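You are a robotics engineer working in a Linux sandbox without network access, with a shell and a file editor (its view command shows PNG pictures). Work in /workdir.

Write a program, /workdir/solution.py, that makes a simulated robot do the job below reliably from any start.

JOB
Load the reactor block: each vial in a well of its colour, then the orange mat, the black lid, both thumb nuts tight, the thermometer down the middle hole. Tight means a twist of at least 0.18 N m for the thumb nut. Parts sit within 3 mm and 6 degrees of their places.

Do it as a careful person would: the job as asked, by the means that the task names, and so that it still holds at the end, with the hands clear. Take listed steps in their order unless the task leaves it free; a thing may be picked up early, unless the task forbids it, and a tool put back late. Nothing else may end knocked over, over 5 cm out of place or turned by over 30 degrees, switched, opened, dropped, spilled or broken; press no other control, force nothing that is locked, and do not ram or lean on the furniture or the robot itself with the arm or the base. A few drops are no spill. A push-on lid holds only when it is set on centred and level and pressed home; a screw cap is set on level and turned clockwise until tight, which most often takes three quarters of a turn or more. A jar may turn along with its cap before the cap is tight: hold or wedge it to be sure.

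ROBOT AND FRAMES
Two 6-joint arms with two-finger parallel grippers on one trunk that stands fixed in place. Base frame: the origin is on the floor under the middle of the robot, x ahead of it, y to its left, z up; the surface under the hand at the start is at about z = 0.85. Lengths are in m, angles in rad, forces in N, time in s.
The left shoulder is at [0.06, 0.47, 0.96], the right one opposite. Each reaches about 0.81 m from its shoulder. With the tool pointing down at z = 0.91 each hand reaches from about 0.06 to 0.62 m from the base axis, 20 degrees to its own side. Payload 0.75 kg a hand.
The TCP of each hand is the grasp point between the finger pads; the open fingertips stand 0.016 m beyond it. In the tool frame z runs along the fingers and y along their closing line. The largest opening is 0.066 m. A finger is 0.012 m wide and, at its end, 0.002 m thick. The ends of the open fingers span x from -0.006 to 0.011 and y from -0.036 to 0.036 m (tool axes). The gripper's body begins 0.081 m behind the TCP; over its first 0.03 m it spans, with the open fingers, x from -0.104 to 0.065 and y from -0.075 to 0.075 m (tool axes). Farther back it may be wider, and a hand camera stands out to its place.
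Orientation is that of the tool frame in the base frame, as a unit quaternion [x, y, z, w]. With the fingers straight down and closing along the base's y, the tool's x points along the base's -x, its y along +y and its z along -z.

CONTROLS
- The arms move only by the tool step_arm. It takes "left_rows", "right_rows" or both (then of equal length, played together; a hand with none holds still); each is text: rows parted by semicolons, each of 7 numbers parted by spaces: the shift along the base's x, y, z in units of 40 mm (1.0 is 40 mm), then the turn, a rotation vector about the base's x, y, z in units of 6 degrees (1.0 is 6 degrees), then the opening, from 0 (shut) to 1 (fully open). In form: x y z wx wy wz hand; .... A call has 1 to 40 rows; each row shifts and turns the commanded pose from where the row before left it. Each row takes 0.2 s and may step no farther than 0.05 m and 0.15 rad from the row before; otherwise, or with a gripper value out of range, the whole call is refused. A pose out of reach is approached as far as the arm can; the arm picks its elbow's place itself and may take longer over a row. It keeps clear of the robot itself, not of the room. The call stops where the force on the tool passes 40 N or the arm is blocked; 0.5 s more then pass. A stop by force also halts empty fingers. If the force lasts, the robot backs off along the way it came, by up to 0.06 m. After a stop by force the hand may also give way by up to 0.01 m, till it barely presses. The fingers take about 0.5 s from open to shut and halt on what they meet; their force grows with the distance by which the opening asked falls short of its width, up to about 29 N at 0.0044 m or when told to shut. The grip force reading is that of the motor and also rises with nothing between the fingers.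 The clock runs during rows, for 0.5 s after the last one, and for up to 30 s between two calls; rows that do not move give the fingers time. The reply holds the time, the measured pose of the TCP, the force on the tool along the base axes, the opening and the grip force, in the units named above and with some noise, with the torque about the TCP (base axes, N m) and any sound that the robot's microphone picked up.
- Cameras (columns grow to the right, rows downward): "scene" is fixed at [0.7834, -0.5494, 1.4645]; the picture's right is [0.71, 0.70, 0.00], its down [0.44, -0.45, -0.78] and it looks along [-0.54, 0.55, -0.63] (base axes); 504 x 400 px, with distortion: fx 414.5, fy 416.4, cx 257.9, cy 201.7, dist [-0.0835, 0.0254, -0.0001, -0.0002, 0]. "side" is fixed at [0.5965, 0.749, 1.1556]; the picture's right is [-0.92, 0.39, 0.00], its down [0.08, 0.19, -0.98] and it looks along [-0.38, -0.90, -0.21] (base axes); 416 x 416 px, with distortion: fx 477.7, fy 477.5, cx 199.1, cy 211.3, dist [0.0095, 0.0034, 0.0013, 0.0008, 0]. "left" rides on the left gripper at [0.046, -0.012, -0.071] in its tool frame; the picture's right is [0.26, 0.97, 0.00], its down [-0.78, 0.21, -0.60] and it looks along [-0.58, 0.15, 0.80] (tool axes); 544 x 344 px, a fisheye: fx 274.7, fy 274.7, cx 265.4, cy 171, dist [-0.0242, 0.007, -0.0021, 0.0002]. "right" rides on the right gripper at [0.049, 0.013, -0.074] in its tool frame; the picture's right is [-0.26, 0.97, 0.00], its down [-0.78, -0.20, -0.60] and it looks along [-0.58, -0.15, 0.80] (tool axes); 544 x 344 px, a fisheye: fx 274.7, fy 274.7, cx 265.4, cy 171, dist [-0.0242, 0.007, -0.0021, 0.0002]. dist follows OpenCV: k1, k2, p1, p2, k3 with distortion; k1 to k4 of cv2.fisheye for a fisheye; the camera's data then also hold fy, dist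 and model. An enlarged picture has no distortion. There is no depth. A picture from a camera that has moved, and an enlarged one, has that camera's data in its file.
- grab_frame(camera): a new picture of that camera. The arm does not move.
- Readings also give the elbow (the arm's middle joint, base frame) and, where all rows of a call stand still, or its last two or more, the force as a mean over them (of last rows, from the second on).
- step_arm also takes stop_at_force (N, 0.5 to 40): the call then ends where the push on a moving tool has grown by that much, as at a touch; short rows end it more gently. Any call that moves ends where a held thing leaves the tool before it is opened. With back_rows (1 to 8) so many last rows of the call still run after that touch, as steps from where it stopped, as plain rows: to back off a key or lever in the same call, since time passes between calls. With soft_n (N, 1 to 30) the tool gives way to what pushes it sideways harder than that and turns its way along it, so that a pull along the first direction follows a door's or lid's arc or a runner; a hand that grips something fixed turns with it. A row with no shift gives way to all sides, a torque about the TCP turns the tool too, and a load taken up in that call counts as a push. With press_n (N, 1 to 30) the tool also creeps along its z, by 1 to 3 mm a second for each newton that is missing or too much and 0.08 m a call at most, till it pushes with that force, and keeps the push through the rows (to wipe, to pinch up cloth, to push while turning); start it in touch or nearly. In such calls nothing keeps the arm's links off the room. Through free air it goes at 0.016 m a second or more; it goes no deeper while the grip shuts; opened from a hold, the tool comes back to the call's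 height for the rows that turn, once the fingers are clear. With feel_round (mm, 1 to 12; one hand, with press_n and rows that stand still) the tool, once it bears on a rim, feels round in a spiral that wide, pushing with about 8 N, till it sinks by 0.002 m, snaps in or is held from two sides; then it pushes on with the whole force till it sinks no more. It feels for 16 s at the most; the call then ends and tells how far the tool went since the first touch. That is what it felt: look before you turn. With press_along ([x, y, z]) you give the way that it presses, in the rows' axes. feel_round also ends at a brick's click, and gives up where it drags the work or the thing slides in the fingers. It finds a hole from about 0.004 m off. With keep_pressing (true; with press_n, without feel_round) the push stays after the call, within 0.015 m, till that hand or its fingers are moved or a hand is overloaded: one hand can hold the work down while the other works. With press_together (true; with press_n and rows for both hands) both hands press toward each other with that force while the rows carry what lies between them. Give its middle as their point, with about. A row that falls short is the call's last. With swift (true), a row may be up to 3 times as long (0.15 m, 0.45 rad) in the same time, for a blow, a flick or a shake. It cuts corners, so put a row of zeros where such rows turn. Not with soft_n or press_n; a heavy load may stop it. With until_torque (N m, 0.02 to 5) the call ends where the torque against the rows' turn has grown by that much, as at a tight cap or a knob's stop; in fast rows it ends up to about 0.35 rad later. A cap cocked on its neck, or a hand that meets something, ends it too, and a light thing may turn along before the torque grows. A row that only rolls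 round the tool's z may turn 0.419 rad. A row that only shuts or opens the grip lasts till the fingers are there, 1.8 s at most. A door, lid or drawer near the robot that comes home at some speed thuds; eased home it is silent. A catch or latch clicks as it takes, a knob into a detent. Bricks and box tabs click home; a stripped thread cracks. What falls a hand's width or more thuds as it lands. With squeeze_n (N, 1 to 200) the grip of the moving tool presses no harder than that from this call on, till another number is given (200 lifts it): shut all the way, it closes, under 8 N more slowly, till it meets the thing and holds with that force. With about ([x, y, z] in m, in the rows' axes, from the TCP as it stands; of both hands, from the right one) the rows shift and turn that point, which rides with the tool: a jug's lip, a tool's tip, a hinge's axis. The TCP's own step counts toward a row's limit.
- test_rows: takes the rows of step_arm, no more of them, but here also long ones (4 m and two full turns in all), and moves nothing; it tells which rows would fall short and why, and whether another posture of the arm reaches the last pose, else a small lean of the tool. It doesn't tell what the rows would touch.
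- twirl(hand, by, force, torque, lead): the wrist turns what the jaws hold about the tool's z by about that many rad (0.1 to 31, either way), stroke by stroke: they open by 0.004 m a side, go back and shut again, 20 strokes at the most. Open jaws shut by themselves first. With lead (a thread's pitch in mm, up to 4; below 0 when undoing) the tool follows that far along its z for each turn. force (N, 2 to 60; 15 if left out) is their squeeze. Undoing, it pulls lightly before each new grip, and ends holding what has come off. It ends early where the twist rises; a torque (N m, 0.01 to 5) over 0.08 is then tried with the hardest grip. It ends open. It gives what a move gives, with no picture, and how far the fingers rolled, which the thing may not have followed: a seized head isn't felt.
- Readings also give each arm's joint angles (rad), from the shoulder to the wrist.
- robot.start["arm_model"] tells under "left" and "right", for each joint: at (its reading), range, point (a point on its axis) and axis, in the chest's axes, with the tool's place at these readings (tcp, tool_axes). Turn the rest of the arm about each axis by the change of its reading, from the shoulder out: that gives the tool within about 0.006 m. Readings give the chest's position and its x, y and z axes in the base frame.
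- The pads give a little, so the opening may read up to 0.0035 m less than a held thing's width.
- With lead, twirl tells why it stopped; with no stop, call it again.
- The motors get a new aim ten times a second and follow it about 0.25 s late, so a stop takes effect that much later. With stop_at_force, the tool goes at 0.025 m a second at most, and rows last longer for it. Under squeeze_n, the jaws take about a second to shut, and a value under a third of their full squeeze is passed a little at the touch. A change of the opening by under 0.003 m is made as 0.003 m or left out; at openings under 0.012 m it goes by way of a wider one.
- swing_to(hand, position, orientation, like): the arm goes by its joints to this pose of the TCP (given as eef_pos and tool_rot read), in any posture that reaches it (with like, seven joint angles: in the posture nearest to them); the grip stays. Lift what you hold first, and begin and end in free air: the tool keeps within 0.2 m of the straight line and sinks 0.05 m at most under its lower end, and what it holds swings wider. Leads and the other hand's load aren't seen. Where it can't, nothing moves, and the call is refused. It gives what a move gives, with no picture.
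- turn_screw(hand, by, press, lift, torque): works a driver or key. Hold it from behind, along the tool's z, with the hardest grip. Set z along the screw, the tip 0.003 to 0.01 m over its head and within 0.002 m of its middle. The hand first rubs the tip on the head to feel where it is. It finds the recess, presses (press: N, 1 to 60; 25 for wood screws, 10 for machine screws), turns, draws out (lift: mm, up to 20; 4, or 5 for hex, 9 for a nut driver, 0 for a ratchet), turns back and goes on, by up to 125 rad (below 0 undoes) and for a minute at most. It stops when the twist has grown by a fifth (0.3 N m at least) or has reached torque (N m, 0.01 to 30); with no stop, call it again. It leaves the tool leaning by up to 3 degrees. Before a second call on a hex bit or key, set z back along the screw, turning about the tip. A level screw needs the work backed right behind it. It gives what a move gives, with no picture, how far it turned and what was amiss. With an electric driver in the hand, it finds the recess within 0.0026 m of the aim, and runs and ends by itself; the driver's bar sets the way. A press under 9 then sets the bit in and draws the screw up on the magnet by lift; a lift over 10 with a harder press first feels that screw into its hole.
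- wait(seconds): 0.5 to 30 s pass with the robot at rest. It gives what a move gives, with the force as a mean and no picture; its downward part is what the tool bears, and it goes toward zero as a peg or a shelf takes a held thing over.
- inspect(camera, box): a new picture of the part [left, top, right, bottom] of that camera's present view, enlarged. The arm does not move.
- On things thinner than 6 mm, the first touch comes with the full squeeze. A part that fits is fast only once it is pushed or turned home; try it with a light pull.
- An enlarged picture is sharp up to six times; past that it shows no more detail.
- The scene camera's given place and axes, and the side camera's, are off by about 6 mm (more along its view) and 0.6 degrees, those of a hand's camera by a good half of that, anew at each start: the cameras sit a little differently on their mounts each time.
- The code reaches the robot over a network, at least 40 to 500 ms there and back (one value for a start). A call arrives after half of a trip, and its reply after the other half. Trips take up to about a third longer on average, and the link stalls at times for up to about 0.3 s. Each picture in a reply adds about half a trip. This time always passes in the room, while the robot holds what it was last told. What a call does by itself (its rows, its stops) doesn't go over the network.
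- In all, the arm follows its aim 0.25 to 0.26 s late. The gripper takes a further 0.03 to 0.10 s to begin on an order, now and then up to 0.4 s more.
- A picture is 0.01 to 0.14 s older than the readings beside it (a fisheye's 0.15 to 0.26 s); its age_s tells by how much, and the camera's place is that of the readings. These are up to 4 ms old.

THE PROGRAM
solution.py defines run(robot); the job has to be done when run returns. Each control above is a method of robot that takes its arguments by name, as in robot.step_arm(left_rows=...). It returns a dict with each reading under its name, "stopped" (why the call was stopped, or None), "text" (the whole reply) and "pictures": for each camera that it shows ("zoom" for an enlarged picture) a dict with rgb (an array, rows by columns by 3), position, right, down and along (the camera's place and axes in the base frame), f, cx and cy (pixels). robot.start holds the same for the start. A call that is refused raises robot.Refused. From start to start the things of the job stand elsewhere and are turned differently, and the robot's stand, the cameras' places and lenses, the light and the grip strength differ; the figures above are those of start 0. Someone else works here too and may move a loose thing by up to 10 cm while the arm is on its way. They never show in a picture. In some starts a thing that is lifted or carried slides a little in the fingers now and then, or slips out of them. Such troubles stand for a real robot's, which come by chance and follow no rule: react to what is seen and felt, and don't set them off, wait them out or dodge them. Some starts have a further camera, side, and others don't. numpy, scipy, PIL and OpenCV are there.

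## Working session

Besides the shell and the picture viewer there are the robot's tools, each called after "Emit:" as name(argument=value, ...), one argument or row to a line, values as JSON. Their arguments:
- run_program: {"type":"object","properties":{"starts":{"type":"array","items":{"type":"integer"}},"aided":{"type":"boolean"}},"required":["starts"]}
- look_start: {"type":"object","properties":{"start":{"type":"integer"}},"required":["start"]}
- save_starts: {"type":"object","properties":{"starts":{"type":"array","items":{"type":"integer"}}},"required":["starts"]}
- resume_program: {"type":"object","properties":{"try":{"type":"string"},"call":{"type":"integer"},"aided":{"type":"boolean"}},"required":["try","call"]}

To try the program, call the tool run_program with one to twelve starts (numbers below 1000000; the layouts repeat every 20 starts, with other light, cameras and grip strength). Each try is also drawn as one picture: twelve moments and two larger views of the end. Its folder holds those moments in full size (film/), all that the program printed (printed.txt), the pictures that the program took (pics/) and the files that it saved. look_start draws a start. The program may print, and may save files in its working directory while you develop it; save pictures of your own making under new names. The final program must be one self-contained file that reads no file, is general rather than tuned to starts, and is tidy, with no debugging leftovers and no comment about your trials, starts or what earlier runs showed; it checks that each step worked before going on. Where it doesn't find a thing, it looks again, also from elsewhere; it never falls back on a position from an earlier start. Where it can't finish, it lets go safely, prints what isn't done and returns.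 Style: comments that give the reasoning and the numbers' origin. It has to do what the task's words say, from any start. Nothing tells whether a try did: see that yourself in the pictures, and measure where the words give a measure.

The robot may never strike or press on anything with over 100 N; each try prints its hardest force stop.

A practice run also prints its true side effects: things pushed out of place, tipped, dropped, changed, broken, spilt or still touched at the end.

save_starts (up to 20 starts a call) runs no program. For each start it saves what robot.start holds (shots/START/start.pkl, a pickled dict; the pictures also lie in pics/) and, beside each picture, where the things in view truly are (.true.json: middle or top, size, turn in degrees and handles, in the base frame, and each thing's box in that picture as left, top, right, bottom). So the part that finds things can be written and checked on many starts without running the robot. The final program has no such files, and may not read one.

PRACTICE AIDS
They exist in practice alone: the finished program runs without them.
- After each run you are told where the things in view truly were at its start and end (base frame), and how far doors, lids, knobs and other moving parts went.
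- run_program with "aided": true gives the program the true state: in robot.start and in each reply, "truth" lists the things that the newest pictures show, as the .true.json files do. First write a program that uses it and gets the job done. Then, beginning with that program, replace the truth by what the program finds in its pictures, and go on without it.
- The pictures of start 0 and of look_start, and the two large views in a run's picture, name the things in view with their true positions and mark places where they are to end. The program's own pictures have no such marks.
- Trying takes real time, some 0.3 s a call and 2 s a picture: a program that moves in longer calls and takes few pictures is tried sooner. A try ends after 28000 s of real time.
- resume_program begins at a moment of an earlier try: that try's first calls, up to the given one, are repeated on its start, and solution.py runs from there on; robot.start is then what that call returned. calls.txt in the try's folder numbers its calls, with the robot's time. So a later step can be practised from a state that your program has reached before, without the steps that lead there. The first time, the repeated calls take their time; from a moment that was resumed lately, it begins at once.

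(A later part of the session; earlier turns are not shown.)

```bash
cd /workdir; cat src/p4_things.py
```

```text
# ---------------------------------------------------------------- the things
# All sizes were measured in enlarged pictures. A loose thing's origin is the middle of its
# underside, with z up as it is to sit on the block. A thing is lifted clear by its `rise` and let
# go its `drop` over its seat. If it sticks within its `slack` of there, it slides home once it is free.

COLOURS = ("red", "yellow", "green", "blue", "purple")
BLOCK_TOP, RACK_TOP, HOLE_FLOOR, BAR_TOP = 0.8843, 0.868, 0.854, 0.86
STUD_TOP = 0.933
# Heights of the undersides on the block: each part lies on the one before it.
WELL_FLOOR, MAT_SEAT, LID_SEAT, NUT_SEAT = 0.858, 0.903, 0.908, 0.918
# How fits search: for small things from a pose that may be stale, for what may have been pushed, and for long things.
SEARCH = dict(span=7 * MM, reaches=(1.5 * MM, MM, 0.6 * MM))
WIDE_SEARCH = dict(span=11 * MM, reaches=(1.5 * MM, MM, 0.6 * MM))
LONG_SEARCH = dict(reaches=(6 * MM, 3 * MM, 1.5 * MM, 0.7 * MM))


def prism(T, half_length, half_width, top, radius=0.0):
    """An obstacle: a rounded rectangle about T's origin that stands up to the height `top`."""
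    return [T[0, 3], T[1, 3], np.arctan2(T[1, 0], T[0, 0]), half_length, half_width, radius, top]


def gap(points, prisms):
    """How far each point is from the nearest prism. Heights are surer than places, and count double."""
    x, y, heading, half_length, half_width, radius, top = np.transpose(prisms)
    d = ((points[..., :2] @ [1, 1j])[..., None] - x - 1j * y) * np.exp(-1j * heading)
    a, b = abs(d.real) - half_length, abs(d.imag) - half_width
    aside = np.hypot(a.clip(0), b.clip(0)) + np.maximum(a, b).clip(None, 0) - radius
    return np.maximum(aside, 2 * (points[..., 2:] - top)).min(-1)


def box_outline(eye, half_length, half_width, height, feature):
    """The silhouette of a box seen from above: its lower edges where the eye sees a side, else the upper."""
    edges = []
    for out, along, half, span in ((X, Y, half_length, half_width), (Y, X, half_width, half_length)):
        for sign in (-1, 1):
            middle = sign * half * out + (0 if sign * eye @ out > half else height) * Z
            edges.append(segment(middle - span * along, middle + span * along, sign * out, int(span / (3 * MM))))
    return np.vstack(edges), feature


class Block(Grid):
    pitch, height, lengthwise = 30 * MM, BLOCK_TOP, Y
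    radius, inside, feature = 12.6 * MM, 9.4 * MM, staticmethod(vividness)  # the coloured rings
    faintest = 0.05  # they are thin, and pale in bright light
    studs = np.array([[-89 * MM, 0, 0], [89 * MM, 0, 0]])
    colours = None

    def outline(self, eye):
        if self.colours is None:
            return super().outline(eye)
        return [(circle(self.radius, 0, mark[:2]), tint(colour)) for mark, colour in zip(self.marks, self.colours)]

    def read_colours(self, pictures):
        """Notes the colour of each well's ring."""
        rings = carry(self.pose, [circle(11 * MM, 0, mark[:2])[:, :3] for mark in self.marks])
        votes = sum(np.array([(tint(c)(p.sample(p.project(rings))) * p.shows(rings)).sum(1) for c in COLOURS]) for p in pictures)
        self.colours = [COLOURS[k] for k in votes.argmax(0)]

    def prisms(self):
        return [prism(self.pose, 104 * MM, 29 * MM, BLOCK_TOP),
                *(prism(self.pose @ pose(stud), 0, 0, STUD_TOP, 4 * MM) for stud in self.studs)]


def stud_outline(eye):
    """An M6 stud, about the middle of its chamfered tip."""
    far = circle(3 * MM, -MM)
    return [(np.vstack([flanks(eye, 3 * MM, NUT_SEAT - STUD_TOP, -MM, 7), far[far[:, 6:8] @ eye[:2] < 0], circle(2.1 * MM, count=16)]), None)]


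def hole_outline(eye, top=0.0):
    """The middle hole of the mat or the lid: its chamfer and its bore."""
    return [(np.vstack([circle(3.65 * MM, top, count=16), circle(2.7 * MM, top - MM, count=16)]), None)]


def find_mark(outline, expected, picture):
    """Fits a stud or a hole at a known height. A stud's flanks fit just as well nearer or farther, so these are tried too."""
    doubt = [3 * MM, 3 * MM, 0.5 * MM] + [0.1 * DEG] * 3
    T, _ = fit(outline, expected, [picture], doubt, **WIDE_SEARCH)
    nearer = unit((picture.eye - T[:3, 3]) * [1, 1, 0])
    guesses = [shifted(T, step * MM * nearer) for step in (0, -2, 2, -4, 4)]
    return max((fit(outline, guess, [picture], doubt, SEARCH["reaches"], rough=0.1 * MM) for guess in guesses), key=lambda found: found[1])


class Rack(Grid):
    pitch, height, lengthwise = 42 * MM, RACK_TOP, X
    radius, inside, feature = 7.55 * MM, 0, staticmethod(darkness)  # the holes
    faintest = 0.14
    tube = np.array([84 * MM, 63 * MM, 0])  # holds the thermometer; two short pegs stand in line with it

    def prisms(self):
        return [prism(self.pose @ pose(21.5 * MM * Y), 104 * MM, 61.5 * MM, RACK_TOP),
                prism(self.pose @ pose(self.tube), 0, 0, 0.925, 6 * MM),
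                *(prism(self.pose @ pose(self.tube * [k, 1, 0]), 0, 0, RACK_TOP + 10 * MM, 3 * MM) for k in (-1, 0))]


class Round:
    """A thing made of cylinders (radius, from, to), pinched across its axis at `grip_height`."""
    spins = turns(Z, np.arange(0, 360, 15) * DEG)
    spin_doubt = 0.01 * DEG  # its turn about its axis neither shows nor matters
    search = SEARCH
    leads = np.zeros((1, 3))  # what has to meet a hole or a stud
    leans = np.arange(-170, 181, 10) * DEG  # of the hand against its axis
    drop = rough = 0
    pose = None

    def __init__(self):
        self.parts = np.array([np.vstack([circle(r, z, count=12)[:, :3] for z in ends]) for r, *ends in self.solids])
        self.hull = np.vstack(self.parts)
        self.width = 2 * max(r for r, _, _ in self.solids)
        self.length, self.opening = self.solids[-1][2], self.width + 11 * MM
        self.grasps = np.array([tool_pose(self.grip_height * Z, 0, lean) @ pose(-PAD) for lean in self.leans])
        # The camera sees the pads 28 degrees off the tool's axis. A thing seen end-on doesn't show how it tilts.
        self.awkward = 20 * (1 - abs(np.sin(self.leans + 28 * DEG)) / np.sin(28 * DEG)).clip(0)

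    def seated_outline(self, eye):
        return self.outline(eye)

    def doubt_at(self, T, aside=3 * MM, heading=4 * DEG):
        """How far off it may be where it rests, in its own axes. What it rests on fixes its height and tilt."""
        if abs(T[2, 2]) > 0.7:
            return np.array([aside, aside, 1.5 * MM, DEG, DEG, self.spin_doubt])
        return np.array([1.5 * MM, aside, aside, heading, 2 * DEG, self.spin_doubt])

    def lying_poses(self, spot, half_turns):
        """Poses on its side, 30 degrees apart, with its middle over a spot."""
        headings = np.arange(0, 180 * half_turns, 30) * DEG
        return [axis_pose(spot + self.width / 2 * Z, [np.cos(h), np.sin(h), 0]) @ pose(-self.middle) for h in headings]

    def right_way(self, T, pictures):
        return T

    def prisms(self):
        axis = self.pose[:3, 2]
        lying, out = norm(axis[:2]), []
        for r, low, high in self.solids:
            T = pose(carry(self.pose, (low + high) / 2 * Z), np.arctan2(axis[1], axis[0]) * Z)
            half = (high - low) / 2
            out.append(prism(T, half * lying, r * lying, T[2, 3] + half * abs(axis[2]) + r * lying, r * abs(axis[2])))
        return out


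def body(thing, above=0.0):
    """Points round the part of a thing that stands over this height."""
    return np.maximum(carry(thing.pose, thing.hull), [-9, -9, above])


def axis_pose(at, axis):
    """The pose of a round thing with its z along `axis` and its y level."""
    axis = unit(np.asarray(axis, float))
    heading = np.arctan2(axis[1], axis[0])
    return pose(at, heading * Z) @ pose(turn=np.arccos(axis[2]) * Y)


class Vial(Round):
    solids = [(7.5 * MM, 0, 45 * MM)]
    grip_height, rise, slack, squeeze = 37 * MM, 40 * MM, 15 * MM, 20
    label = (7.7 * MM, 13.5 * MM, 41.5 * MM)
    middle = 27.5 * MM * Z  # of the label

    def __init__(self, colour):
        super().__init__()
        self.colour, self.name = colour, colour + " vial"

    def outline(self, eye):
        r, low, high = self.label
        curves = flanks(eye, r, low + MM, high - MM), near_arc(eye, r, low, -1), near_arc(eye, r, high, 1)
        return [(np.vstack(curves), tint(self.colour))]

    def seated_outline(self, eye):
        """In a well, only the label's upper edge stands out from the ring of the same colour."""
        return [(near_arc(eye, self.label[0], self.label[2], 1, 60), tint(self.colour))]

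    def resting_poses(self, spot):
        return [pose(spot), *self.lying_poses(spot, 1)]

    def right_way(self, T, pictures):
        """A lying label looks the same from both ends. At the base, 13 mm of glinting glass stand beyond it."""
        if T[2, 2] > 0.5:
            return T
        glass, other = MM * np.mgrid[0:1, -5:5:21j, 0:9:37j].reshape(3, -1).T, T @ pose(2 * self.middle, np.pi * Y)
        glints = [sum(np.sum(p.sample(p.project(points), roughness(p.rgb)) * p.shows(points)) for p in pictures)
                  for points in (carry(T, glass), carry(other, glass))]
        note("glints", np.round(glints))  # DEV
        return T if glints[0] > glints[1] else other


class Nut(Round):
    name = "thumb nut"
    solids = [(7.7 * MM, 0, 5 * MM), (13.4 * MM, 5 * MM, 16 * MM)]
    grip_height, rise, slack, squeeze = 9 * MM, 30 * MM, 7 * MM, 30
    drop = -2 * MM  # it is pressed lightly onto the thread
    middle = 10 * MM * Z  # of the head
    rough = 0.25 * MM  # the knurls stray that far from a circle
    sweep = 52 * MM  # the opening to go back round it with: a stroke may leave the hand 6 mm off its middle
    tightened = 0  # times

    def outline(self, eye):
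        rim, collar, low, high = 13.05 * MM, 7.7 * MM, 4.8 * MM, 16 * MM
        steep = abs(unit(eye - 8 * MM * Z)[2])
        curves = [(flanks(eye, rim, low, high, int(2 + 10 * (1 - steep**2))), None)]
        if eye[2] > high:
            curves += [(circle(rim, high, count=36), None), (near_arc(eye, rim, low, -1), None)]
        elif eye[2] < 0:
            curves += [(circle(rim, low, count=36), None), (near_arc(eye, rim, high, 1), None), (circle(collar), None)]
        else:
            curves += [(np.vstack([near_arc(eye, rim, low, -1), near_arc(eye, rim, high, 1), near_arc(eye, collar, 0, -1)]), None)]
        if steep > 0.4:
            curves.append((circle(3.3 * MM, high * (eye[2] > 0), count=16), None))
        return curves

    def resting_poses(self, spot):
        return [pose(spot), pose(spot + self.length * Z, np.pi * X), *self.lying_poses(spot, 2)]


class Thermometer(Round):
    name = "thermometer"
    stem = 55 * MM
    solids = [(2 * MM, 0, stem), (13.5 * MM, stem, 69 * MM)]
    grip_height, rise, slack, squeeze = 63 * MM, 64 * MM, 8 * MM, 30
    leans = np.arange(-60, 61, 5) * DEG  # it can't be set down on its way, so one arm has to reach far
    drop = 8 * MM  # a leaning hand would meet the lid
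    drawn = False  # out of its tube, the stem shows

    def seated_outline(self, eye):
        head = np.vstack([flanks(eye, 13.5 * MM, 57 * MM, 66 * MM, 6), near_arc(eye, 13.5 * MM, 55.5 * MM, -1)])
        return [(head, None), (circle(12.15 * MM, 69 * MM, count=36), lightness)]  # the dial's oval tells the tilt

    def outline(self, eye):
        hidden = 12 * MM * max(eye[2] - self.stem, 0) / max(norm(eye[:2]) - 13.5 * MM, MM)  # by the head
        if not self.drawn or hidden > 48 * MM:
            return self.seated_outline(eye)
        stem = np.vstack([flanks(eye, 2 * MM, 2 * MM, 53 * MM - hidden, 10), near_arc(eye, 2 * MM, 0, -1, 20)])
        return [*self.seated_outline(eye), (stem, None)]


class Plate:
    """The mat or the lid: a hole for each stud and one in the middle. It is pinched across its
    width, at or near the middle, with the tips `bite` over its underside."""
    spins = turns(Z, [0, np.pi])
    length, width, opening = 208 * MM, 58 * MM, FULL_OPENING
    rise, slack, drop, rough = 42 * MM, 5 * MM, 0, 0
    spin_doubt = 2 * DEG
    search, leads = LONG_SEARCH, Block.studs
    pose = None

    def __init__(self, name, seat, thickness, feature, bites, squeeze):
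        self.name, self.seat, self.thickness, self.feature, self.squeeze = name, seat, thickness, feature, squeeze
        self.hull = np.array(list(itertools.product(np.linspace(-104, 104, 17) * MM, (-29 * MM, 29 * MM), (0, thickness))))
        self.parts = self.hull[None]
        choices = list(itertools.product(bites, (0, 15, 30), (0, -2, 2), range(0, 51, 5)))
        self.grasps = np.array([tool_pose([-back * MM, aside * MM, bite + 2 * MM], 0, lean * DEG) @ pose(-PAD)
                                for bite, back, aside, lean in choices])
        self.awkward = np.array([(bite != bites[0]) + back / 20 + abs(aside) for bite, back, aside, _ in choices])

    def outline(self, eye):
        bores = np.vstack([circle(3.45 * MM, self.thickness - MM, lead[:2], 16) for lead in self.leads])
        return [box_outline(eye, 104 * MM, 29 * MM, self.thickness, self.feature), (bores, None), *hole_outline(eye, self.thickness)]

    seated_outline = outline

    def doubt_at(self, T):
        return np.array([3 * MM, 3 * MM, MM, 0.5 * DEG, 0.5 * DEG, self.spin_doubt])

    def prisms(self):
        return [prism(self.pose, 104 * MM, 29 * MM, carry(self.pose, self.hull)[:, 2].max())]
```

```bash
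cd /workdir; cat src/p5_find.py src/p6_plan.py
```

```text
# ---------------------------------------------------------------- finding the things
# A thing shows at the same place in all pictures only on the plane at its own height. So top
# views, averaged over the pictures, suggest places; fitting the outline there decides.

def paint(rgb):
    """Which of the HUES each RGB value has, by its index; -1 where it is pale or dark."""
    hue, saturation, value = np.moveaxis(cv2.cvtColor(rgb, cv2.COLOR_RGB2HSV), -1, 0)
    nearest = np.argmax(np.cos(DEG * (np.arange(361)[:, None] - list(HUES.values()))), 1)
    return np.where((saturation > 0.38) & (value > 40), nearest[hue.astype(int)], -1)


def roughness(rgb):
    """How sharply the lightness changes at each pixel, from 0 to 1."""
    return np.tanh(np.hypot(*np.gradient(lightness(rgb))) / 0.02)


def top_view(pictures, levels, *heights):
    """The mean of `levels`, a function of a picture's top views at these heights, over the pictures."""
    total, count = 0, 0.5  # what only one picture shows counts less
    for picture in pictures:
        views, seen = zip(*(picture.from_above(height) for height in heights))
        seen = np.all(seen, 0)
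        total, count = total + levels(*views) * seen, count + seen
    return np.float32(total / count)


def best_place(score, height, headings):
    """The level pose with the highest score, to 3 mm. `score` is given a function that reads a
    top view at a point of the thing, for all places of the thing's origin at once."""
    def reader(heading):
        return lambda view, point: np.roll(view[::3, ::3], np.rint(carry(turns(Z, heading), point)[:2] / (-3 * MM)).astype(int), (0, 1))

    scores = np.array([score(reader(heading)) for heading in headings])
    k, i, j = np.unravel_index(scores.argmax(), scores.shape)
    return pose([*GRID[3 * i, 3 * j], height], headings[k] * Z)


def nearest_views(pictures, T, count=8):
    showing = [picture for picture in pictures if picture.shows(T[None, :3, 3])[0]]
    return sorted(showing, key=lambda picture: (picture.arm.dazzled, norm(picture.eye - T[:3, 3])))[:count]


def best_fit(thing, guesses, pictures):
    """Of several ways that a round thing may lie, the one whose outline fits best: (support, pose)."""
    fits = [fit(thing.outline, guess, pictures, thing.doubt_at(guess, 6 * MM, 15 * DEG), (5 * MM, 3 * MM, 1.5 * MM, MM))
            for guess in guesses]
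    return max(((support, T) for T, support in fits), key=lambda found: found[0])


class Bench:
    """What is known of the bench and the things on it."""

    def __init__(self, arms):
        self.arms, self.working = arms, None
        self.block, self.rack = Block(), Rack()
        self.vials = [Vial(colour) for colour in COLOURS * 2]
        self.mat = Plate("orange mat", MAT_SEAT, 5 * MM, tint("orange"), (-2 * MM, 1.2 * MM), 20)
        self.lid = Plate("black lid", LID_SEAT, 10 * MM, darkness, (3 * MM, 5 * MM), 30)
        self.nuts, self.thermometer = [Nut(), Nut()], Thermometer()
        self.things = [*self.vials, self.mat, self.lid, *self.nuts, self.thermometer]
        self.stands = {}  # that the mat and the lid lay on: two bars and a spine each
        self.placed = []  # what is on the block, in order
        self.bound = None  # what is on its way in, and its seat in the block's axes
        self.ruled_out = {}  # for each name, the places where close-ups showed no such thing

    def loose(self, things):
        return [thing for thing in things if thing not in self.placed and all(arm.load is not thing for arm in self.arms)]

    def missing(self, things):
        return [thing for thing in self.loose(things) if thing.pose is None]

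    def cover(self):
        """The block, or the topmost plate on it."""
        return next((plate for plate in (self.lid, self.mat) if plate in self.placed), self.block)

    def move_block(self, move):
        """Moves the block, which stays level, and all that is on it."""
        T = move @ self.block.pose
        move = pose(T[:3, 3], np.arctan2(T[1, 0], T[0, 0]) * Z) @ inverse(self.block.pose)
        for thing in (self.block, *self.placed):
            thing.pose = move @ thing.pose

    def obstacles(self, *but):
        things = [p for thing in self.things if thing not in but and thing.pose is not None for p in thing.prisms()]
        return [prism(np.eye(4), 9, 9, BENCH), *self.block.prisms(), *self.rack.prisms(), *sum(self.stands.values(), []), *things]

    def clutter(self):
        """Other lab ware stands behind the rack (beakers, tubes, a pipette stand) and far to its left (boxes)."""
        return [prism(self.rack.pose @ pose([x, y, 0]), 0.5, half_width, top)
                for x, y, half_width, top in ((0.68, 0, 1, 0.95), (0.69, 0, 0.1, 0.98), (0.665, 0.17, 0.055, 1.14), (0, 0.87, 0.5, 0.92))]

    def from_edge(self, points):
        """How far these places lie behind the bench's front edge. Before it is the robot's dark stand."""
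        return (points[..., :2] - self.rack.pose[:2, 3]) @ self.rack.pose[:2, 0] + 0.175

    def floor(self, spot, thing):
        """The height on which a small thing stands at a spot."""
        if thing in self.vials and norm(carry(self.rack.pose, self.rack.marks)[:, :2] - spot).min() < 6 * MM:
            return HOLE_FLOOR
        plates = [plate for plate in self.loose([self.mat, self.lid]) if plate.pose is not None]
        flats = [flat.prisms()[0] for flat in (self.rack, *plates)]
        return max([BENCH] + [flat[-1] for flat in flats if gap(np.r_[spot, 0], [flat]) < 0])

    # ---- looking

    def use(self, arm):
        """Only one arm is over the bench at a time; the other waits beside its shoulder."""
        for other in self.arms:
            if other is not arm and self.working is not arm:
                other.swing(tool_pose([0.22, 0.52 * np.sign(other.shoulder[1]), 1.08], 0))
        self.working = arm

    def tour(self, number):
        """Takes pictures of the whole bench with both arms. Each tour looks from other places."""
        grids, pictures, turn = (self.block, self.rack), [], 25 * np.sin(2 * number)
        for k, arm in sorted(enumerate(self.arms), key=lambda item: item[1] is not self.working):
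            if arm.load:
                continue
            self.use(arm)
            for other, shift, heading, lean, roll, distance in SURVEY:
                grid, mirror = grids[(k + other) % 2], 1 - 2 * k
                middle = [0.42, 0.13 if grid is self.rack else -0.13, grid.height] if grid.pose is None else grid.pose[:3, 3]
                T = view_pose(arm, np.add(middle, [*shift, 0]), mirror * (heading + turn) * DEG, lean * DEG, mirror * roll * DEG, distance)
                if T is not None:
                    arm.opening, arm.keep_off = FULL_OPENING, [] if self.rack.pose is None else self.clutter()
                    arm.swing(T)
                    pictures.append(arm.look())
                for grid in grids:
                    if grid.pose is None:
                        grid.search(pictures[-1:])
        return pictures

    def look_at(self, arm, thing, points):
        """An enlarged picture of these points round a thing, less what vials hide of it."""
        picture = arm.look(points)
        others = [body(vial) for vial in self.loose(self.vials) if vial.pose is not None and vial is not thing]
        return picture.without(*(other for other in others if picture.hides(other, points.mean(0))))

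    def close_ups(self, thing, middle):
        """Two enlarged pictures of a thing, from both sides of the nearest free arm that sees well."""
        arm = min(self.arms, key=lambda arm: norm(arm.shoulder - middle) + 0.27 * arm.dazzled + (arm.load is not None))
        self.use(arm)
        pictures = []
        for turn in (-50 * DEG, 50 * DEG):
            if (T := view_pose(arm, middle, arm.bearing(middle) + turn, 10 * DEG, 0, 0.17)) is not None:
                arm.swing(T)
                pictures.append(self.look_at(arm, thing, middle + (thing.length / 2 + 12 * MM) * np.r_[np.eye(3), -np.eye(3)]))
        return pictures

    # ---- finding

    def spots(self, score, least, floor, thing):
        """The best places in a top view where the thing can rest at about this height, with that height."""
        found = [np.r_[spot, self.floor(spot, thing)] for spot in peaks(score, least, most=80)]
        return [spot for spot in found if abs(spot[2] - floor) < 6 * MM and gap(spot, [self.block.prisms()[0], *self.clutter()]) > 0
                and self.from_edge(spot) > 0][:8]

    def is_seated(self, pictures):
        """Whether the thing that was on its way in sits in its place. The hole or the studs leave it
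        little play sideways, so a slanting view tells its height well. One that hangs higher is noted there."""
        thing, seat = self.bound[0], self.block.pose @ self.bound[1]
        best = 0.6  # true fits reach 0.75 at least, chance ones stay under this
        for lift in MM * np.arange(0, 31, 6):
            tilt = DEG * (1 + lift / (10 * MM))
            T, support = fit(thing.seated_outline, shifted(seat, lift * Z), pictures, [MM, MM, 4 * MM, tilt, tilt, thing.spin_doubt],
                             rough=thing.rough)
            note("confirm", thing.name, round(lift * 1e3), round(support, 2), change(seat, T))  # DEV
            if support > best and norm((T - seat)[:2, 3]) < 4 * MM and T[2, 3] > seat[2, 3] - 4 * MM:
                best, thing.pose = support + 0.1, seat if T[2, 3] < seat[2, 3] + 3 * MM else T
        if thing.pose is not seat:
            return False
        self.placed.append(thing)
        self.bound = None
        checkpoint(self, "p%d" % len(self.placed))  # DEV
        return True

    def find_block(self, pictures):
        """Finds the block again: by the plate on it, or else by the colours in and round its wells."""
        top = self.cover()
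        if top is self.block:
            colours = np.arange(len(COLOURS))[:, None, None]
            views = [ring_mean(view, 0, 13) for view in top_view(pictures, lambda view: paint(view) == colours, BLOCK_TOP)]
            guess = best_place(lambda at: sum(at(views[COLOURS.index(c)], mark).clip(0, 0.2) for c, mark in zip(top.colours, top.marks)),
                               BLOCK_TOP, np.arange(0, 360, 4) * DEG)
            guesses = [top.pose, guess]
        else:
            guesses = [top.pose, self.plate_place(top, pictures, top.seat)]
        for guess in guesses:
            move = guess @ inverse(top.pose)
            hiding = [carry(move, body(thing, top.pose[2, 3])) for thing in self.placed if thing.prisms()[-1][-1] > top.prisms()[0][-1] + MM]
            views = [picture.without(*hiding) for picture in nearest_views(pictures, guess)]
            T, support = fit(top.outline, guess, views, [5 * MM, 5 * MM, MM, 0.2 * DEG, 0.2 * DEG, 3 * DEG], **LONG_SEARCH)
            note("find block", round(support, 2), change(top.pose, T))  # DEV
            if support > 0.6:
                return self.move_block((T if T[:3, 0] @ top.pose[:3, 0] > 0 else T @ turns(Z, np.pi)) @ inverse(top.pose))
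        raise Trouble("the block is nowhere to be seen")

    def plate_place(self, plate, pictures, height):
        """The place on the bench where the plate's colour falls off most all round its edge."""
        view = cv2.blur(top_view(pictures, plate.feature, height + plate.thickness), (3, 3))
        edge, on_bench = box_outline(Z, 104 * MM, 29 * MM, 0, None)[0][::3], self.from_edge(GRID) > 25 * MM

        def score(at):
            falls = (at(view, p[:3] - 6 * MM * p[6:]) - at(view, p[:3] + 6 * MM * p[6:]) for p in edge)
            return at(on_bench, np.zeros(3)) * sum(fall.clip(0, 0.2) for fall in falls)

        return best_place(score, height, np.arange(0, 180, 4) * DEG)

    def find_plate(self, plate, pictures):
        for height in BAR_TOP, BENCH, BLOCK_TOP, plate.seat, STUD_TOP:  # all but the first, if it has slipped on its way
            guess = self.plate_place(plate, pictures, height)
            T, support = fit(plate.outline, guess, nearest_views(pictures, guess), [5 * MM] * 3 + [2 * DEG] * 3, **plate.search)
            note("plate", plate.name, round(support, 2), change(guess, T))  # DEV
            if support > 0.6:
                plate.pose = T
                return

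    def identify(self, thing, middle):
        """Tells from close-ups whether the thing is at this place, and which way up. Gives its pose or None."""
        views = self.close_ups(thing, middle)
        if views:
            support, T = best_fit(thing, thing.resting_poses(np.r_[middle[:2], self.floor(middle[:2], thing)]), views)
            note("close", thing.name, round(support, 2), round(T[2, 2]), carry(T, thing.middle).round(3))  # DEV
            return thing.right_way(T, views) if support > 0.5 else None

    def settle_on(self, things, suggestions, pictures):
        """Gives the missing ones of like things their poses, from the best of the suggestions (each
        a list of poses at one spot). Only a standing vial is plain from afar."""
        def vacant(T):
            taken = [carry(thing.pose, kind.middle) for thing in things if thing.pose is not None]
            return all(norm((carry(T, kind.middle) - other)[:2]) > 0.8 * kind.width for other in taken)

        kind, looks, ruled_out = things[0], 4, self.ruled_out[things[0].name]
        fits = [best_fit(kind, guesses, views) for guesses in suggestions if (views := nearest_views(pictures, guesses[0]))]
        fits = sorted((found for found in fits if found[0] > 0.25), key=lambda found: -found[0])
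        note("fits", kind.name, [(round(float(s), 2), round(T[2, 2])) for s, T in fits[:4]])  # DEV
        for support, T in fits:
            if self.missing(things) and vacant(T):
                if kind not in self.vials or T[2, 2] < 0.5 or support < 0.55:
                    middle = carry(T, kind.middle)
                    if not looks or any(norm((middle - other)[:2]) < 6 * MM for other in ruled_out):
                        continue
                    if (T := self.identify(kind, middle)) is None:
                        ruled_out.append(middle)
                        looks -= 1
                if T is not None and vacant(T):
                    self.missing(things)[0].pose = T

    def find_vials(self, pictures):
        colours, floors = np.arange(len(COLOURS))[:, None, None], (BENCH + 2 * MM, RACK_TOP)
        # Seen from above, the label covers the axis between these heights.
        standing = [top_view(pictures, lambda low, high: (paint(low) == colours) & (paint(high) == colours),
                             floor + 11 * MM, floor + 24 * MM) for floor in floors]
        lying = [top_view(pictures, lambda view: paint(view) == colours, floor + 9 * MM) for floor in floors]
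        for k, colour in enumerate(COLOURS):
            vials, suggestions = [vial for vial in self.vials if vial.colour == colour], []
            if not self.missing(vials):
                continue
            for floor, upright, flat in zip(floors, standing, lying):
                for spot in self.spots(ring_mean(upright[k], 0, 7) - ring_mean(upright[k], 14, 20), 0.1, floor, vials[0]):
                    suggestions.append(vials[0].resting_poses(spot)[:1])
                for spot in self.spots(ring_mean(flat[k], 0, 13) - ring_mean(flat[k], 20, 26), 0.35, floor, vials[0]):
                    suggestions.append(vials[0].resting_poses(spot)[1:])
            self.settle_on(vials, suggestions, pictures)

    def find_nuts(self, pictures):
        """A nut mirrors what is round it, so it is told by its dark hole or, on its side, by its glints."""
        def hole(rgb):
            return np.tanh((ring_mean(darkness(rgb), 0, 2.5) - ring_mean(darkness(rgb), 4.5, 7)) / 0.15)

        nuts, suggestions = self.nuts, []
        known = [body(thing) for thing in (*self.vials, self.thermometer) if thing.pose is not None]
        pictures = [picture.without(*known) for picture in pictures]
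        for floor in BENCH, RACK_TOP:
            holes = top_view(pictures, hole, floor + 15 * MM)
            glints = ring_mean(top_view(pictures, roughness, floor + 13 * MM), 0, 10)
            suggestions += [nuts[0].resting_poses(spot)[:2] for spot in self.spots(holes, 0.15, floor, nuts[0])]
            suggestions += [nuts[0].resting_poses(spot)[2:] for spot in self.spots(glints, 0.6, floor, nuts[0])]
        self.settle_on(nuts, suggestions, pictures)

    def find_thermometer(self, pictures):
        thing, guess = self.thermometer, self.rack.pose @ pose(self.rack.tube + 2 * MM * Z)
        for views in lambda: nearest_views(pictures, guess), lambda: self.close_ups(thing, carry(guess, thing.stem * Z)):
            T, support = fit(thing.seated_outline, guess, views(), thing.doubt_at(guess, 2 * MM, DEG))
            note("thermometer", round(support, 2), change(guess, T))  # DEV
            if support > 0.5:
                thing.pose = T
                return

    def forget(self):
        """After a mishap, nothing loose is taken to be where it was."""
        self.ruled_out = {thing.name: [] for thing in self.things}
        for thing in self.loose(self.things):
            thing.pose = None

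    def take_stock(self, pictures):
        """Finds the block again, and whatever is missing."""
        if self.bound and self.missing(self.bound[:1]):
            self.is_seated(self.close_ups(self.bound[0], carry(self.block.pose @ self.bound[1], self.bound[0].hull).mean(0)))
        self.find_block(pictures)
        for plate in self.missing([self.mat, self.lid]):
            self.find_plate(plate, pictures)
            if plate.pose is not None and abs(plate.pose[2, 3] - BAR_TOP) < 4 * MM:
                bars = [prism(plate.pose @ pose(x * X), 6 * MM, 40 * MM, BAR_TOP) for x in (-55 * MM, 55 * MM)]
                self.stands.setdefault(plate.name, [*bars, prism(plate.pose, 55 * MM, 6 * MM, BAR_TOP)])
        for things, find in ([self.thermometer], self.find_thermometer), (self.vials, self.find_vials), (self.nuts, self.find_nuts):
            if self.missing(things):
                find(pictures)


# ---------------------------------------------------------------- choosing grasps

def hand_costs(arm, thing, at, grasps, obstacles, clutter):
    """For each grasp and spin of a thing that rests at pose `at`: what it costs this arm, and the
    tool's pose. Leaning costs, and so does nearness to obstacles and joint limits; 1 is a little awkward."""
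    tools = at @ thing.spins @ grasps[:, None]
    lean, roll = np.arccos(np.clip(-tools[..., 2, 2], -1, 1)), abs(tools[..., 2, 1])
    room = np.minimum(arm.room(tools), arm.room(shifted(tools, thing.rise * Z)))
    cost = (lean / (25 * DEG)) ** 2 + 3 * (1 - room / 0.4).clip(0) ** 2 + (roll / 0.1) ** 2
    cost[(room < 0.01) | (lean > 68 * DEG) | (roll > 0.3)] = np.inf
    points = hand_points(thing.opening)
    near = [p for p in obstacles if gap(at[:3, 3] * [1, 1, 0], [p]) < 0.2]
    for index in map(tuple, np.argwhere(np.isfinite(cost))):
        hand = carry(tools[index], points)
        clear = gap(hand[hand[:, 2] < max(SAFE_HEIGHT, hand[:, 2].min() + MM)], near).min()
        cost[index] += np.interp(clear / MM, [-1.5, 1, 2, 3, 5, 10], [30, 9, 2.5, 1, 0.4, 0], left=np.inf)  # a graze, as a last resort
        cost[index] += 2 * (1 - gap(hand, clutter).min() / (8 * MM)).clip(0) ** 2
    return cost, tools


class Planner(Bench):
    """The ways to carry a thing across the bench."""

    def costs(self, arm, thing, at, grasps):
        """The cost and the tool's pose for each grasp, at its best spin."""
        cost, tools = hand_costs(arm, thing, at, grasps, self.obstacles(thing), self.clutter())
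        best = np.arange(len(tools)), cost.argmin(1)
        return cost[best] + 3 * arm.dazzled, tools[best]

    def rests(self, thing):
        """Poses in which a round thing can be set down for a new grip: on free patches of the
        bench or of the rack's top, upright. What isn't upright yet may also go on its side."""
        on_bench = np.mgrid[-130:131:10, -400:201:10, 0:1].reshape(3, -1).T * MM + (BENCH - RACK_TOP) * Z
        on_rack = MM * np.array([[x, y, 0] for x in (-63, -21, 21, 63) for y in (0, 45)])
        poses = []
        for spots in carry(self.rack.pose, on_rack), carry(self.rack.pose, on_bench):
            clear = gap(spots, [p for p in self.obstacles(thing) if p[-1] > spots[0, 2] + MM])
            while clear.max() > thing.width / 2 + 12 * MM:
                spot = spots[np.argmax(clear.clip(0, 0.04) - 0.01 * norm(spots - self.block.pose[:3, 3]))]
                poses.append(pose(spot))
                if thing.pose[2, 2] < 0.5 and spot[2] < BENCH + MM and clear.max() > 0.04 and len(poses) < 60:
                    poses += thing.lying_poses(spot, 2)[::3]
                clear[norm(spots - spot) < 0.04] = 0
        return poses

    def route(self, thing, goals, care):
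        """The first leg of the easiest way to any of the goals: an arm, its pose for the pick and
        where it takes the thing. `care` weighs how awkward the hand is at the goal."""
        places, tables = [thing.pose, *goals], []
        for more in ([], self.rests(thing) if isinstance(thing, (Vial, Nut)) else []):
            places += more
            tables += [[self.costs(arm, thing, at, thing.grasps) for arm in self.arms] for at in places[len(tables):]]
            cost = np.array([[c + thing.awkward / 2 for c, _ in table] for table in tables])
            cost[1:len(goals) + 1] *= care
            legs = cost[:, None] + cost + 4  # each grip is a risk of its own
            leg = legs.min((2, 3))
            leg[:, 0] = np.inf
            left = np.array([0 if 0 < k <= len(goals) else np.inf for k in range(len(places))])
            for _ in range(4):
                left = np.minimum(left, (leg + left).min(1))
            if left[0] < 9:  # no way by a second grip could be much better
                break
        if np.isinf(left[0]):
            raise Trouble(f"no hand can take the {thing.name} there")
        to = np.argmin(leg[0] + left)
        a, grasp = np.unravel_index(legs[0, to].argmin(), cost.shape[1:])
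        note("route", thing.name, self.arms[a].side, "to", "goal" if to <= len(goals) else places[to][:3, 3].round(3), "cost", round(left[0], 1), cost[0, a, grasp].round(1), cost[to, a, grasp].round(1), "lean", [round(np.degrees(np.arccos(min(1, -tables[k][a][1][grasp][2, 2])))) for k in (0, to)])  # DEV
        return self.arms[a], tables[0][a][1][grasp], places[to]

    def clear_view(self, arm, T, points, distances):
        """A tool pose a little aside of T from which the load hides the least of these points."""
        hand = np.vstack([hand_points(arm.opening), carry(arm.held, arm.load.hull)])
        views = [shifted(T, aside) for distance in distances for aside in circle(distance, count=12)[:, :3]]
        views = [view for view in views if arm.room(view) > 0 and gap(carry(view, hand), self.clutter()).min() > 0]
        return max(views, default=T, key=lambda view: arm.would_show(view, points).mean() + 0.1 * min(arm.room(view), 0.3) - norm((view - T)[:3, 3]))

    def stroke(self, nut):
        """An arm and its grasps, 15 degrees apart, along the best clockwise stroke round a nut on its
        stud. Upright, that is a roll of the wrist alone; the hand leans only to reach far."""
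        choices = []
        for arm, lean in itertools.product(self.arms, range(0, 41, 5)):
            grasp = tool_pose(nut.grip_height * Z, 0, lean * DEG) @ pose(-PAD * [lean > 0, 0, 1])
            cost = hand_costs(arm, nut, nut.pose, grasp[None], self.obstacles(nut), self.clutter())[0][0]
            cost = np.tile(cost[::-1], 2) - (lean / 25) ** 2
            for ok, run in itertools.groupby(range(len(cost)), lambda k: cost[k] < 2.5):
                run = list(run)[:len(nut.spins) - 1]
                if ok and len(run) > 2:
                    worth = (len(run) - 1) / (2 + (lean > 0) + (lean / 12) ** 2 + cost[run].mean())
                    choices.append((worth, arm, np.tile(nut.spins[::-1], (2, 1, 1))[run] @ grasp))
        if not choices:
            raise Trouble("no hand can turn the thumb nut")
        return max(choices, key=lambda choice: choice[0])[1:]
```

```bash
cd /workdir; cat src/p7_handle.py
```

```text
# ---------------------------------------------------------------- picking up and setting down

class Hands(Planner):
    """Moves things. Each move is aimed by a fresh picture, as they may shift or slide in the fingers."""

    def check(self, arm, thing):
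        """Looks closely where a thing should be, and notes where it is."""
        picture = self.look_at(arm, thing, body(thing))
        T, support = fit(thing.outline, thing.pose, [picture], thing.doubt_at(thing.pose), rough=thing.rough, **thing.search)
        note("check", thing.name, round(support, 2), change(thing.pose, T))  # DEV
        if support < 0.55:
            raise Trouble(f"the {thing.name} isn't where it was")
        thing.pose = T

    def measure_load(self, arm):
        """Notes how the load sits in the fingers. If it has slid, it may have turned between the pads too."""
        thing, picture = arm.load, arm.look(carry(arm.tool @ arm.held, arm.load.hull))
        doubt = [2 * MM] * 3 + [3 * DEG, 3 * DEG, thing.spin_doubt]
        T, support = fit(thing.outline, picture.tool @ arm.held, [picture], doubt, rough=thing.rough)
        first = support  # DEV
        least = support + 0.35 * (1 - support)  # a wider search finds more edges by chance
        for angle in np.array([0, -10, 10, -22, 22] if support < 0.85 else []) * DEG:
            guess = picture.tool @ pose(PAD, angle * Y) @ pose(-PAD) @ arm.held
            other, more = fit(thing.outline, guess, [picture], doubt, rough=thing.rough, **thing.search)
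            pad = carry(inverse(other) @ picture.tool, PAD)
            if more > max(support, least) and abs(pad[:2] @ (picture.tool[:3, 1] @ other[:3, :2])) < 2.5 * MM:  # midway between the pads
                T, support = other, more
        note("load", thing.name, round(support, 2), change(arm.held, inverse(picture.tool) @ T), "pad", (carry(inverse(T) @ picture.tool, PAD) * 1e3).round(1), round(first, 2))  # DEV
        if support < 0.45 or not arm.grips(thing):
            raise Trouble(f"the {thing.name} has shifted in the fingers")
        thing.pose, arm.held = T, inverse(picture.tool) @ T

    def close_on(self, arm, thing, T, hover):
        """Brings the open fingers to pose T, coming down by `hover`, and shuts them on the thing."""
        pads, height = PAD + [[0, 20 * MM, 0], [0, -20 * MM, 0]], carry(T, PAD)[2]
        arm.take_aim(T, pads, hover, MM)
        short = arm.sink(pads, height)
        if short > 4 * MM:
            raise Trouble(f"the fingers met something beside the {thing.name}")
        if short < -2 * MM:  # a joint that had stuck has slipped too far
            arm.sink(pads, height)
        arm.grip(0, squeeze_n=thing.squeeze)
        note("grip", thing.name, arm.read("gripper_width"), arm.read("grip_force"), change(T, arm.tool))  # DEV
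        if not arm.grips(thing):
            raise Trouble(f"the fingers missed the {thing.name}")

    def pick(self, arm, thing, T):
        self.use(arm)
        grasp = inverse(thing.pose) @ T
        arm.opening = thing.opening
        arm.swing(shifted(T, thing.rise * Z))
        self.check(arm, thing)
        self.close_on(arm, thing, thing.pose @ grasp, 16 * MM)
        arm.load, arm.held, arm.origin, self.bound = thing, inverse(arm.tool) @ thing.pose, thing.pose, None
        arm.line(shifted(arm.tool, thing.rise * Z), 12 * MM)
        self.measure_load(arm)

    def turned_to_hand(self, arm, goal):
        """The goal, turned about its z so that the hand, as it holds the thing, is best placed."""
        cost, tools = self.costs(arm, arm.load, goal, inverse(arm.held)[None])
        if np.isinf(cost[0]):
            raise Trouble(f"the {arm.load.name} can't be set there with this grip")
        return tools[0] @ arm.held

    def release(self, arm):
        thing = arm.load
        thing.pose, arm.load = arm.tool @ arm.held, None
        arm.grip(thing.opening)
        arm.line(shifted(arm.tool, 30 * MM * Z), 10 * MM)

    def lower(self, arm, rest):
        """Stands the load on a flat place. The last 2 mm of the way are more than is there, to make sure of the touch."""
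        thing, middle = arm.load, arm.held[None, :3, 3]
        arm.take_aim(rest @ inverse(arm.held), middle, 8 * MM, 2 * MM)
        lag = arm.sink(middle, rest[2, 3] - 2 * MM)
        note("set down", round(lag * 1e3, 1), change(rest, arm.tool @ arm.held))  # DEV
        self.release(arm)
        thing.pose = rest

    def set_down(self, arm, rest):
        thing, rest = arm.load, self.turned_to_hand(arm, rest)
        arm.swing(shifted(rest, 20 * MM * Z) @ inverse(arm.held))
        self.measure_load(arm)
        self.lower(arm, rest)
        self.check(arm, thing)

    def put_aside(self, arm):
        """Frees a hand after a mishap: the thermometer or a plate goes back where it was, a small thing
        on a free patch. If this grip allows no upright pose, it is laid down as it is held."""
        thing, self.bound = arm.load, None
        if thing is self.thermometer and np.isfinite(self.costs(arm, thing, arm.origin, inverse(arm.held)[None])[0][0]):
            tube = self.turned_to_hand(arm, arm.origin)
            arm.swing(shifted(tube, thing.rise * Z) @ inverse(arm.held))
            self.thread(arm, tube, thing.stem, lambda: self.measure_load(arm))
            return self.release(arm)
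        places = [arm.origin] if isinstance(thing, Plate) else self.rests(thing)
        costs = [self.costs(arm, thing, at, inverse(arm.held)[None])[0][0] for at in places]
        if np.isfinite(min(costs)):
            rest = self.turned_to_hand(arm, places[np.argmin(costs)])
        else:
            at = min((T[:3, 3] for T in places), key=lambda at: norm(at - arm.tool[:3, 3]) + 9 * at[2])
            rest = arm.tool @ arm.held
            rest = shifted(rest, [*(at - rest[:3, 3])[:2], at[2] + MM - arm.lowest(arm.tool)])
        arm.swing(shifted(rest, 20 * MM * Z) @ inverse(arm.held))
        self.lower(arm, rest)

    def fetch(self, thing, goals, care=1):
        """Gets a thing into a hand that can take it to one of the goals, setting it down
        in between if need be. Gives that arm and the goal's index."""
        for arm in self.arms:
            if arm.load is thing:
                self.use(arm)
                return arm, 0
        if thing.pose is None:
            raise Trouble(f"the {thing.name} is nowhere to be seen")
        for _ in range(5):
            arm, T, to = self.route(thing, goals, care)
            self.pick(arm, thing, T)
            for index, goal in enumerate(goals):
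                if to is goal:
                    return arm, index
            self.set_down(arm, to)
        raise Trouble(f"the {thing.name} doesn't get any nearer")

    def thread(self, arm, seat, way, sight):
        """Brings the load to its seat, where the last `way` metres lead into a hole or over a stud.
        `sight` measures the load and the block. If it lands on the rim, it is lifted and aimed anew."""
        thing = arm.load
        self.bound = thing, inverse(self.block.pose) @ seat
        for attempt in range(8):
            sight()
            seat = self.block.pose @ self.bound[1]
            if attempt > 1:  # the sighting may err alike each time, so the aim wanders round it by about the chamfer's width
                seat = seat @ pose(1.3 * MM * turns(Z, 2.4 * attempt)[:3, 0], (-1) ** attempt * 0.4 * DEG * Z)
            T, leads = seat @ inverse(arm.held), carry(arm.held, thing.leads)
            arm.take_aim(shifted(T, way * Z), leads, 7 * MM, 0.5 * MM)
            short = arm.sink(leads, seat[2, 3] + way - 7 * MM)
            note("rim", attempt, round(short * 1e3, 1), change(shifted(seat, (way - 7 * MM) * Z), arm.tool @ arm.held))  # DEV
            if short < 3 * MM and arm.slide_down(shifted(T, thing.drop * Z), leads) < thing.slack:
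                return
            arm.line(shifted(T, (way + 10 * MM) * Z), 6 * MM)
        raise Trouble(f"the {thing.name} doesn't go in")
```

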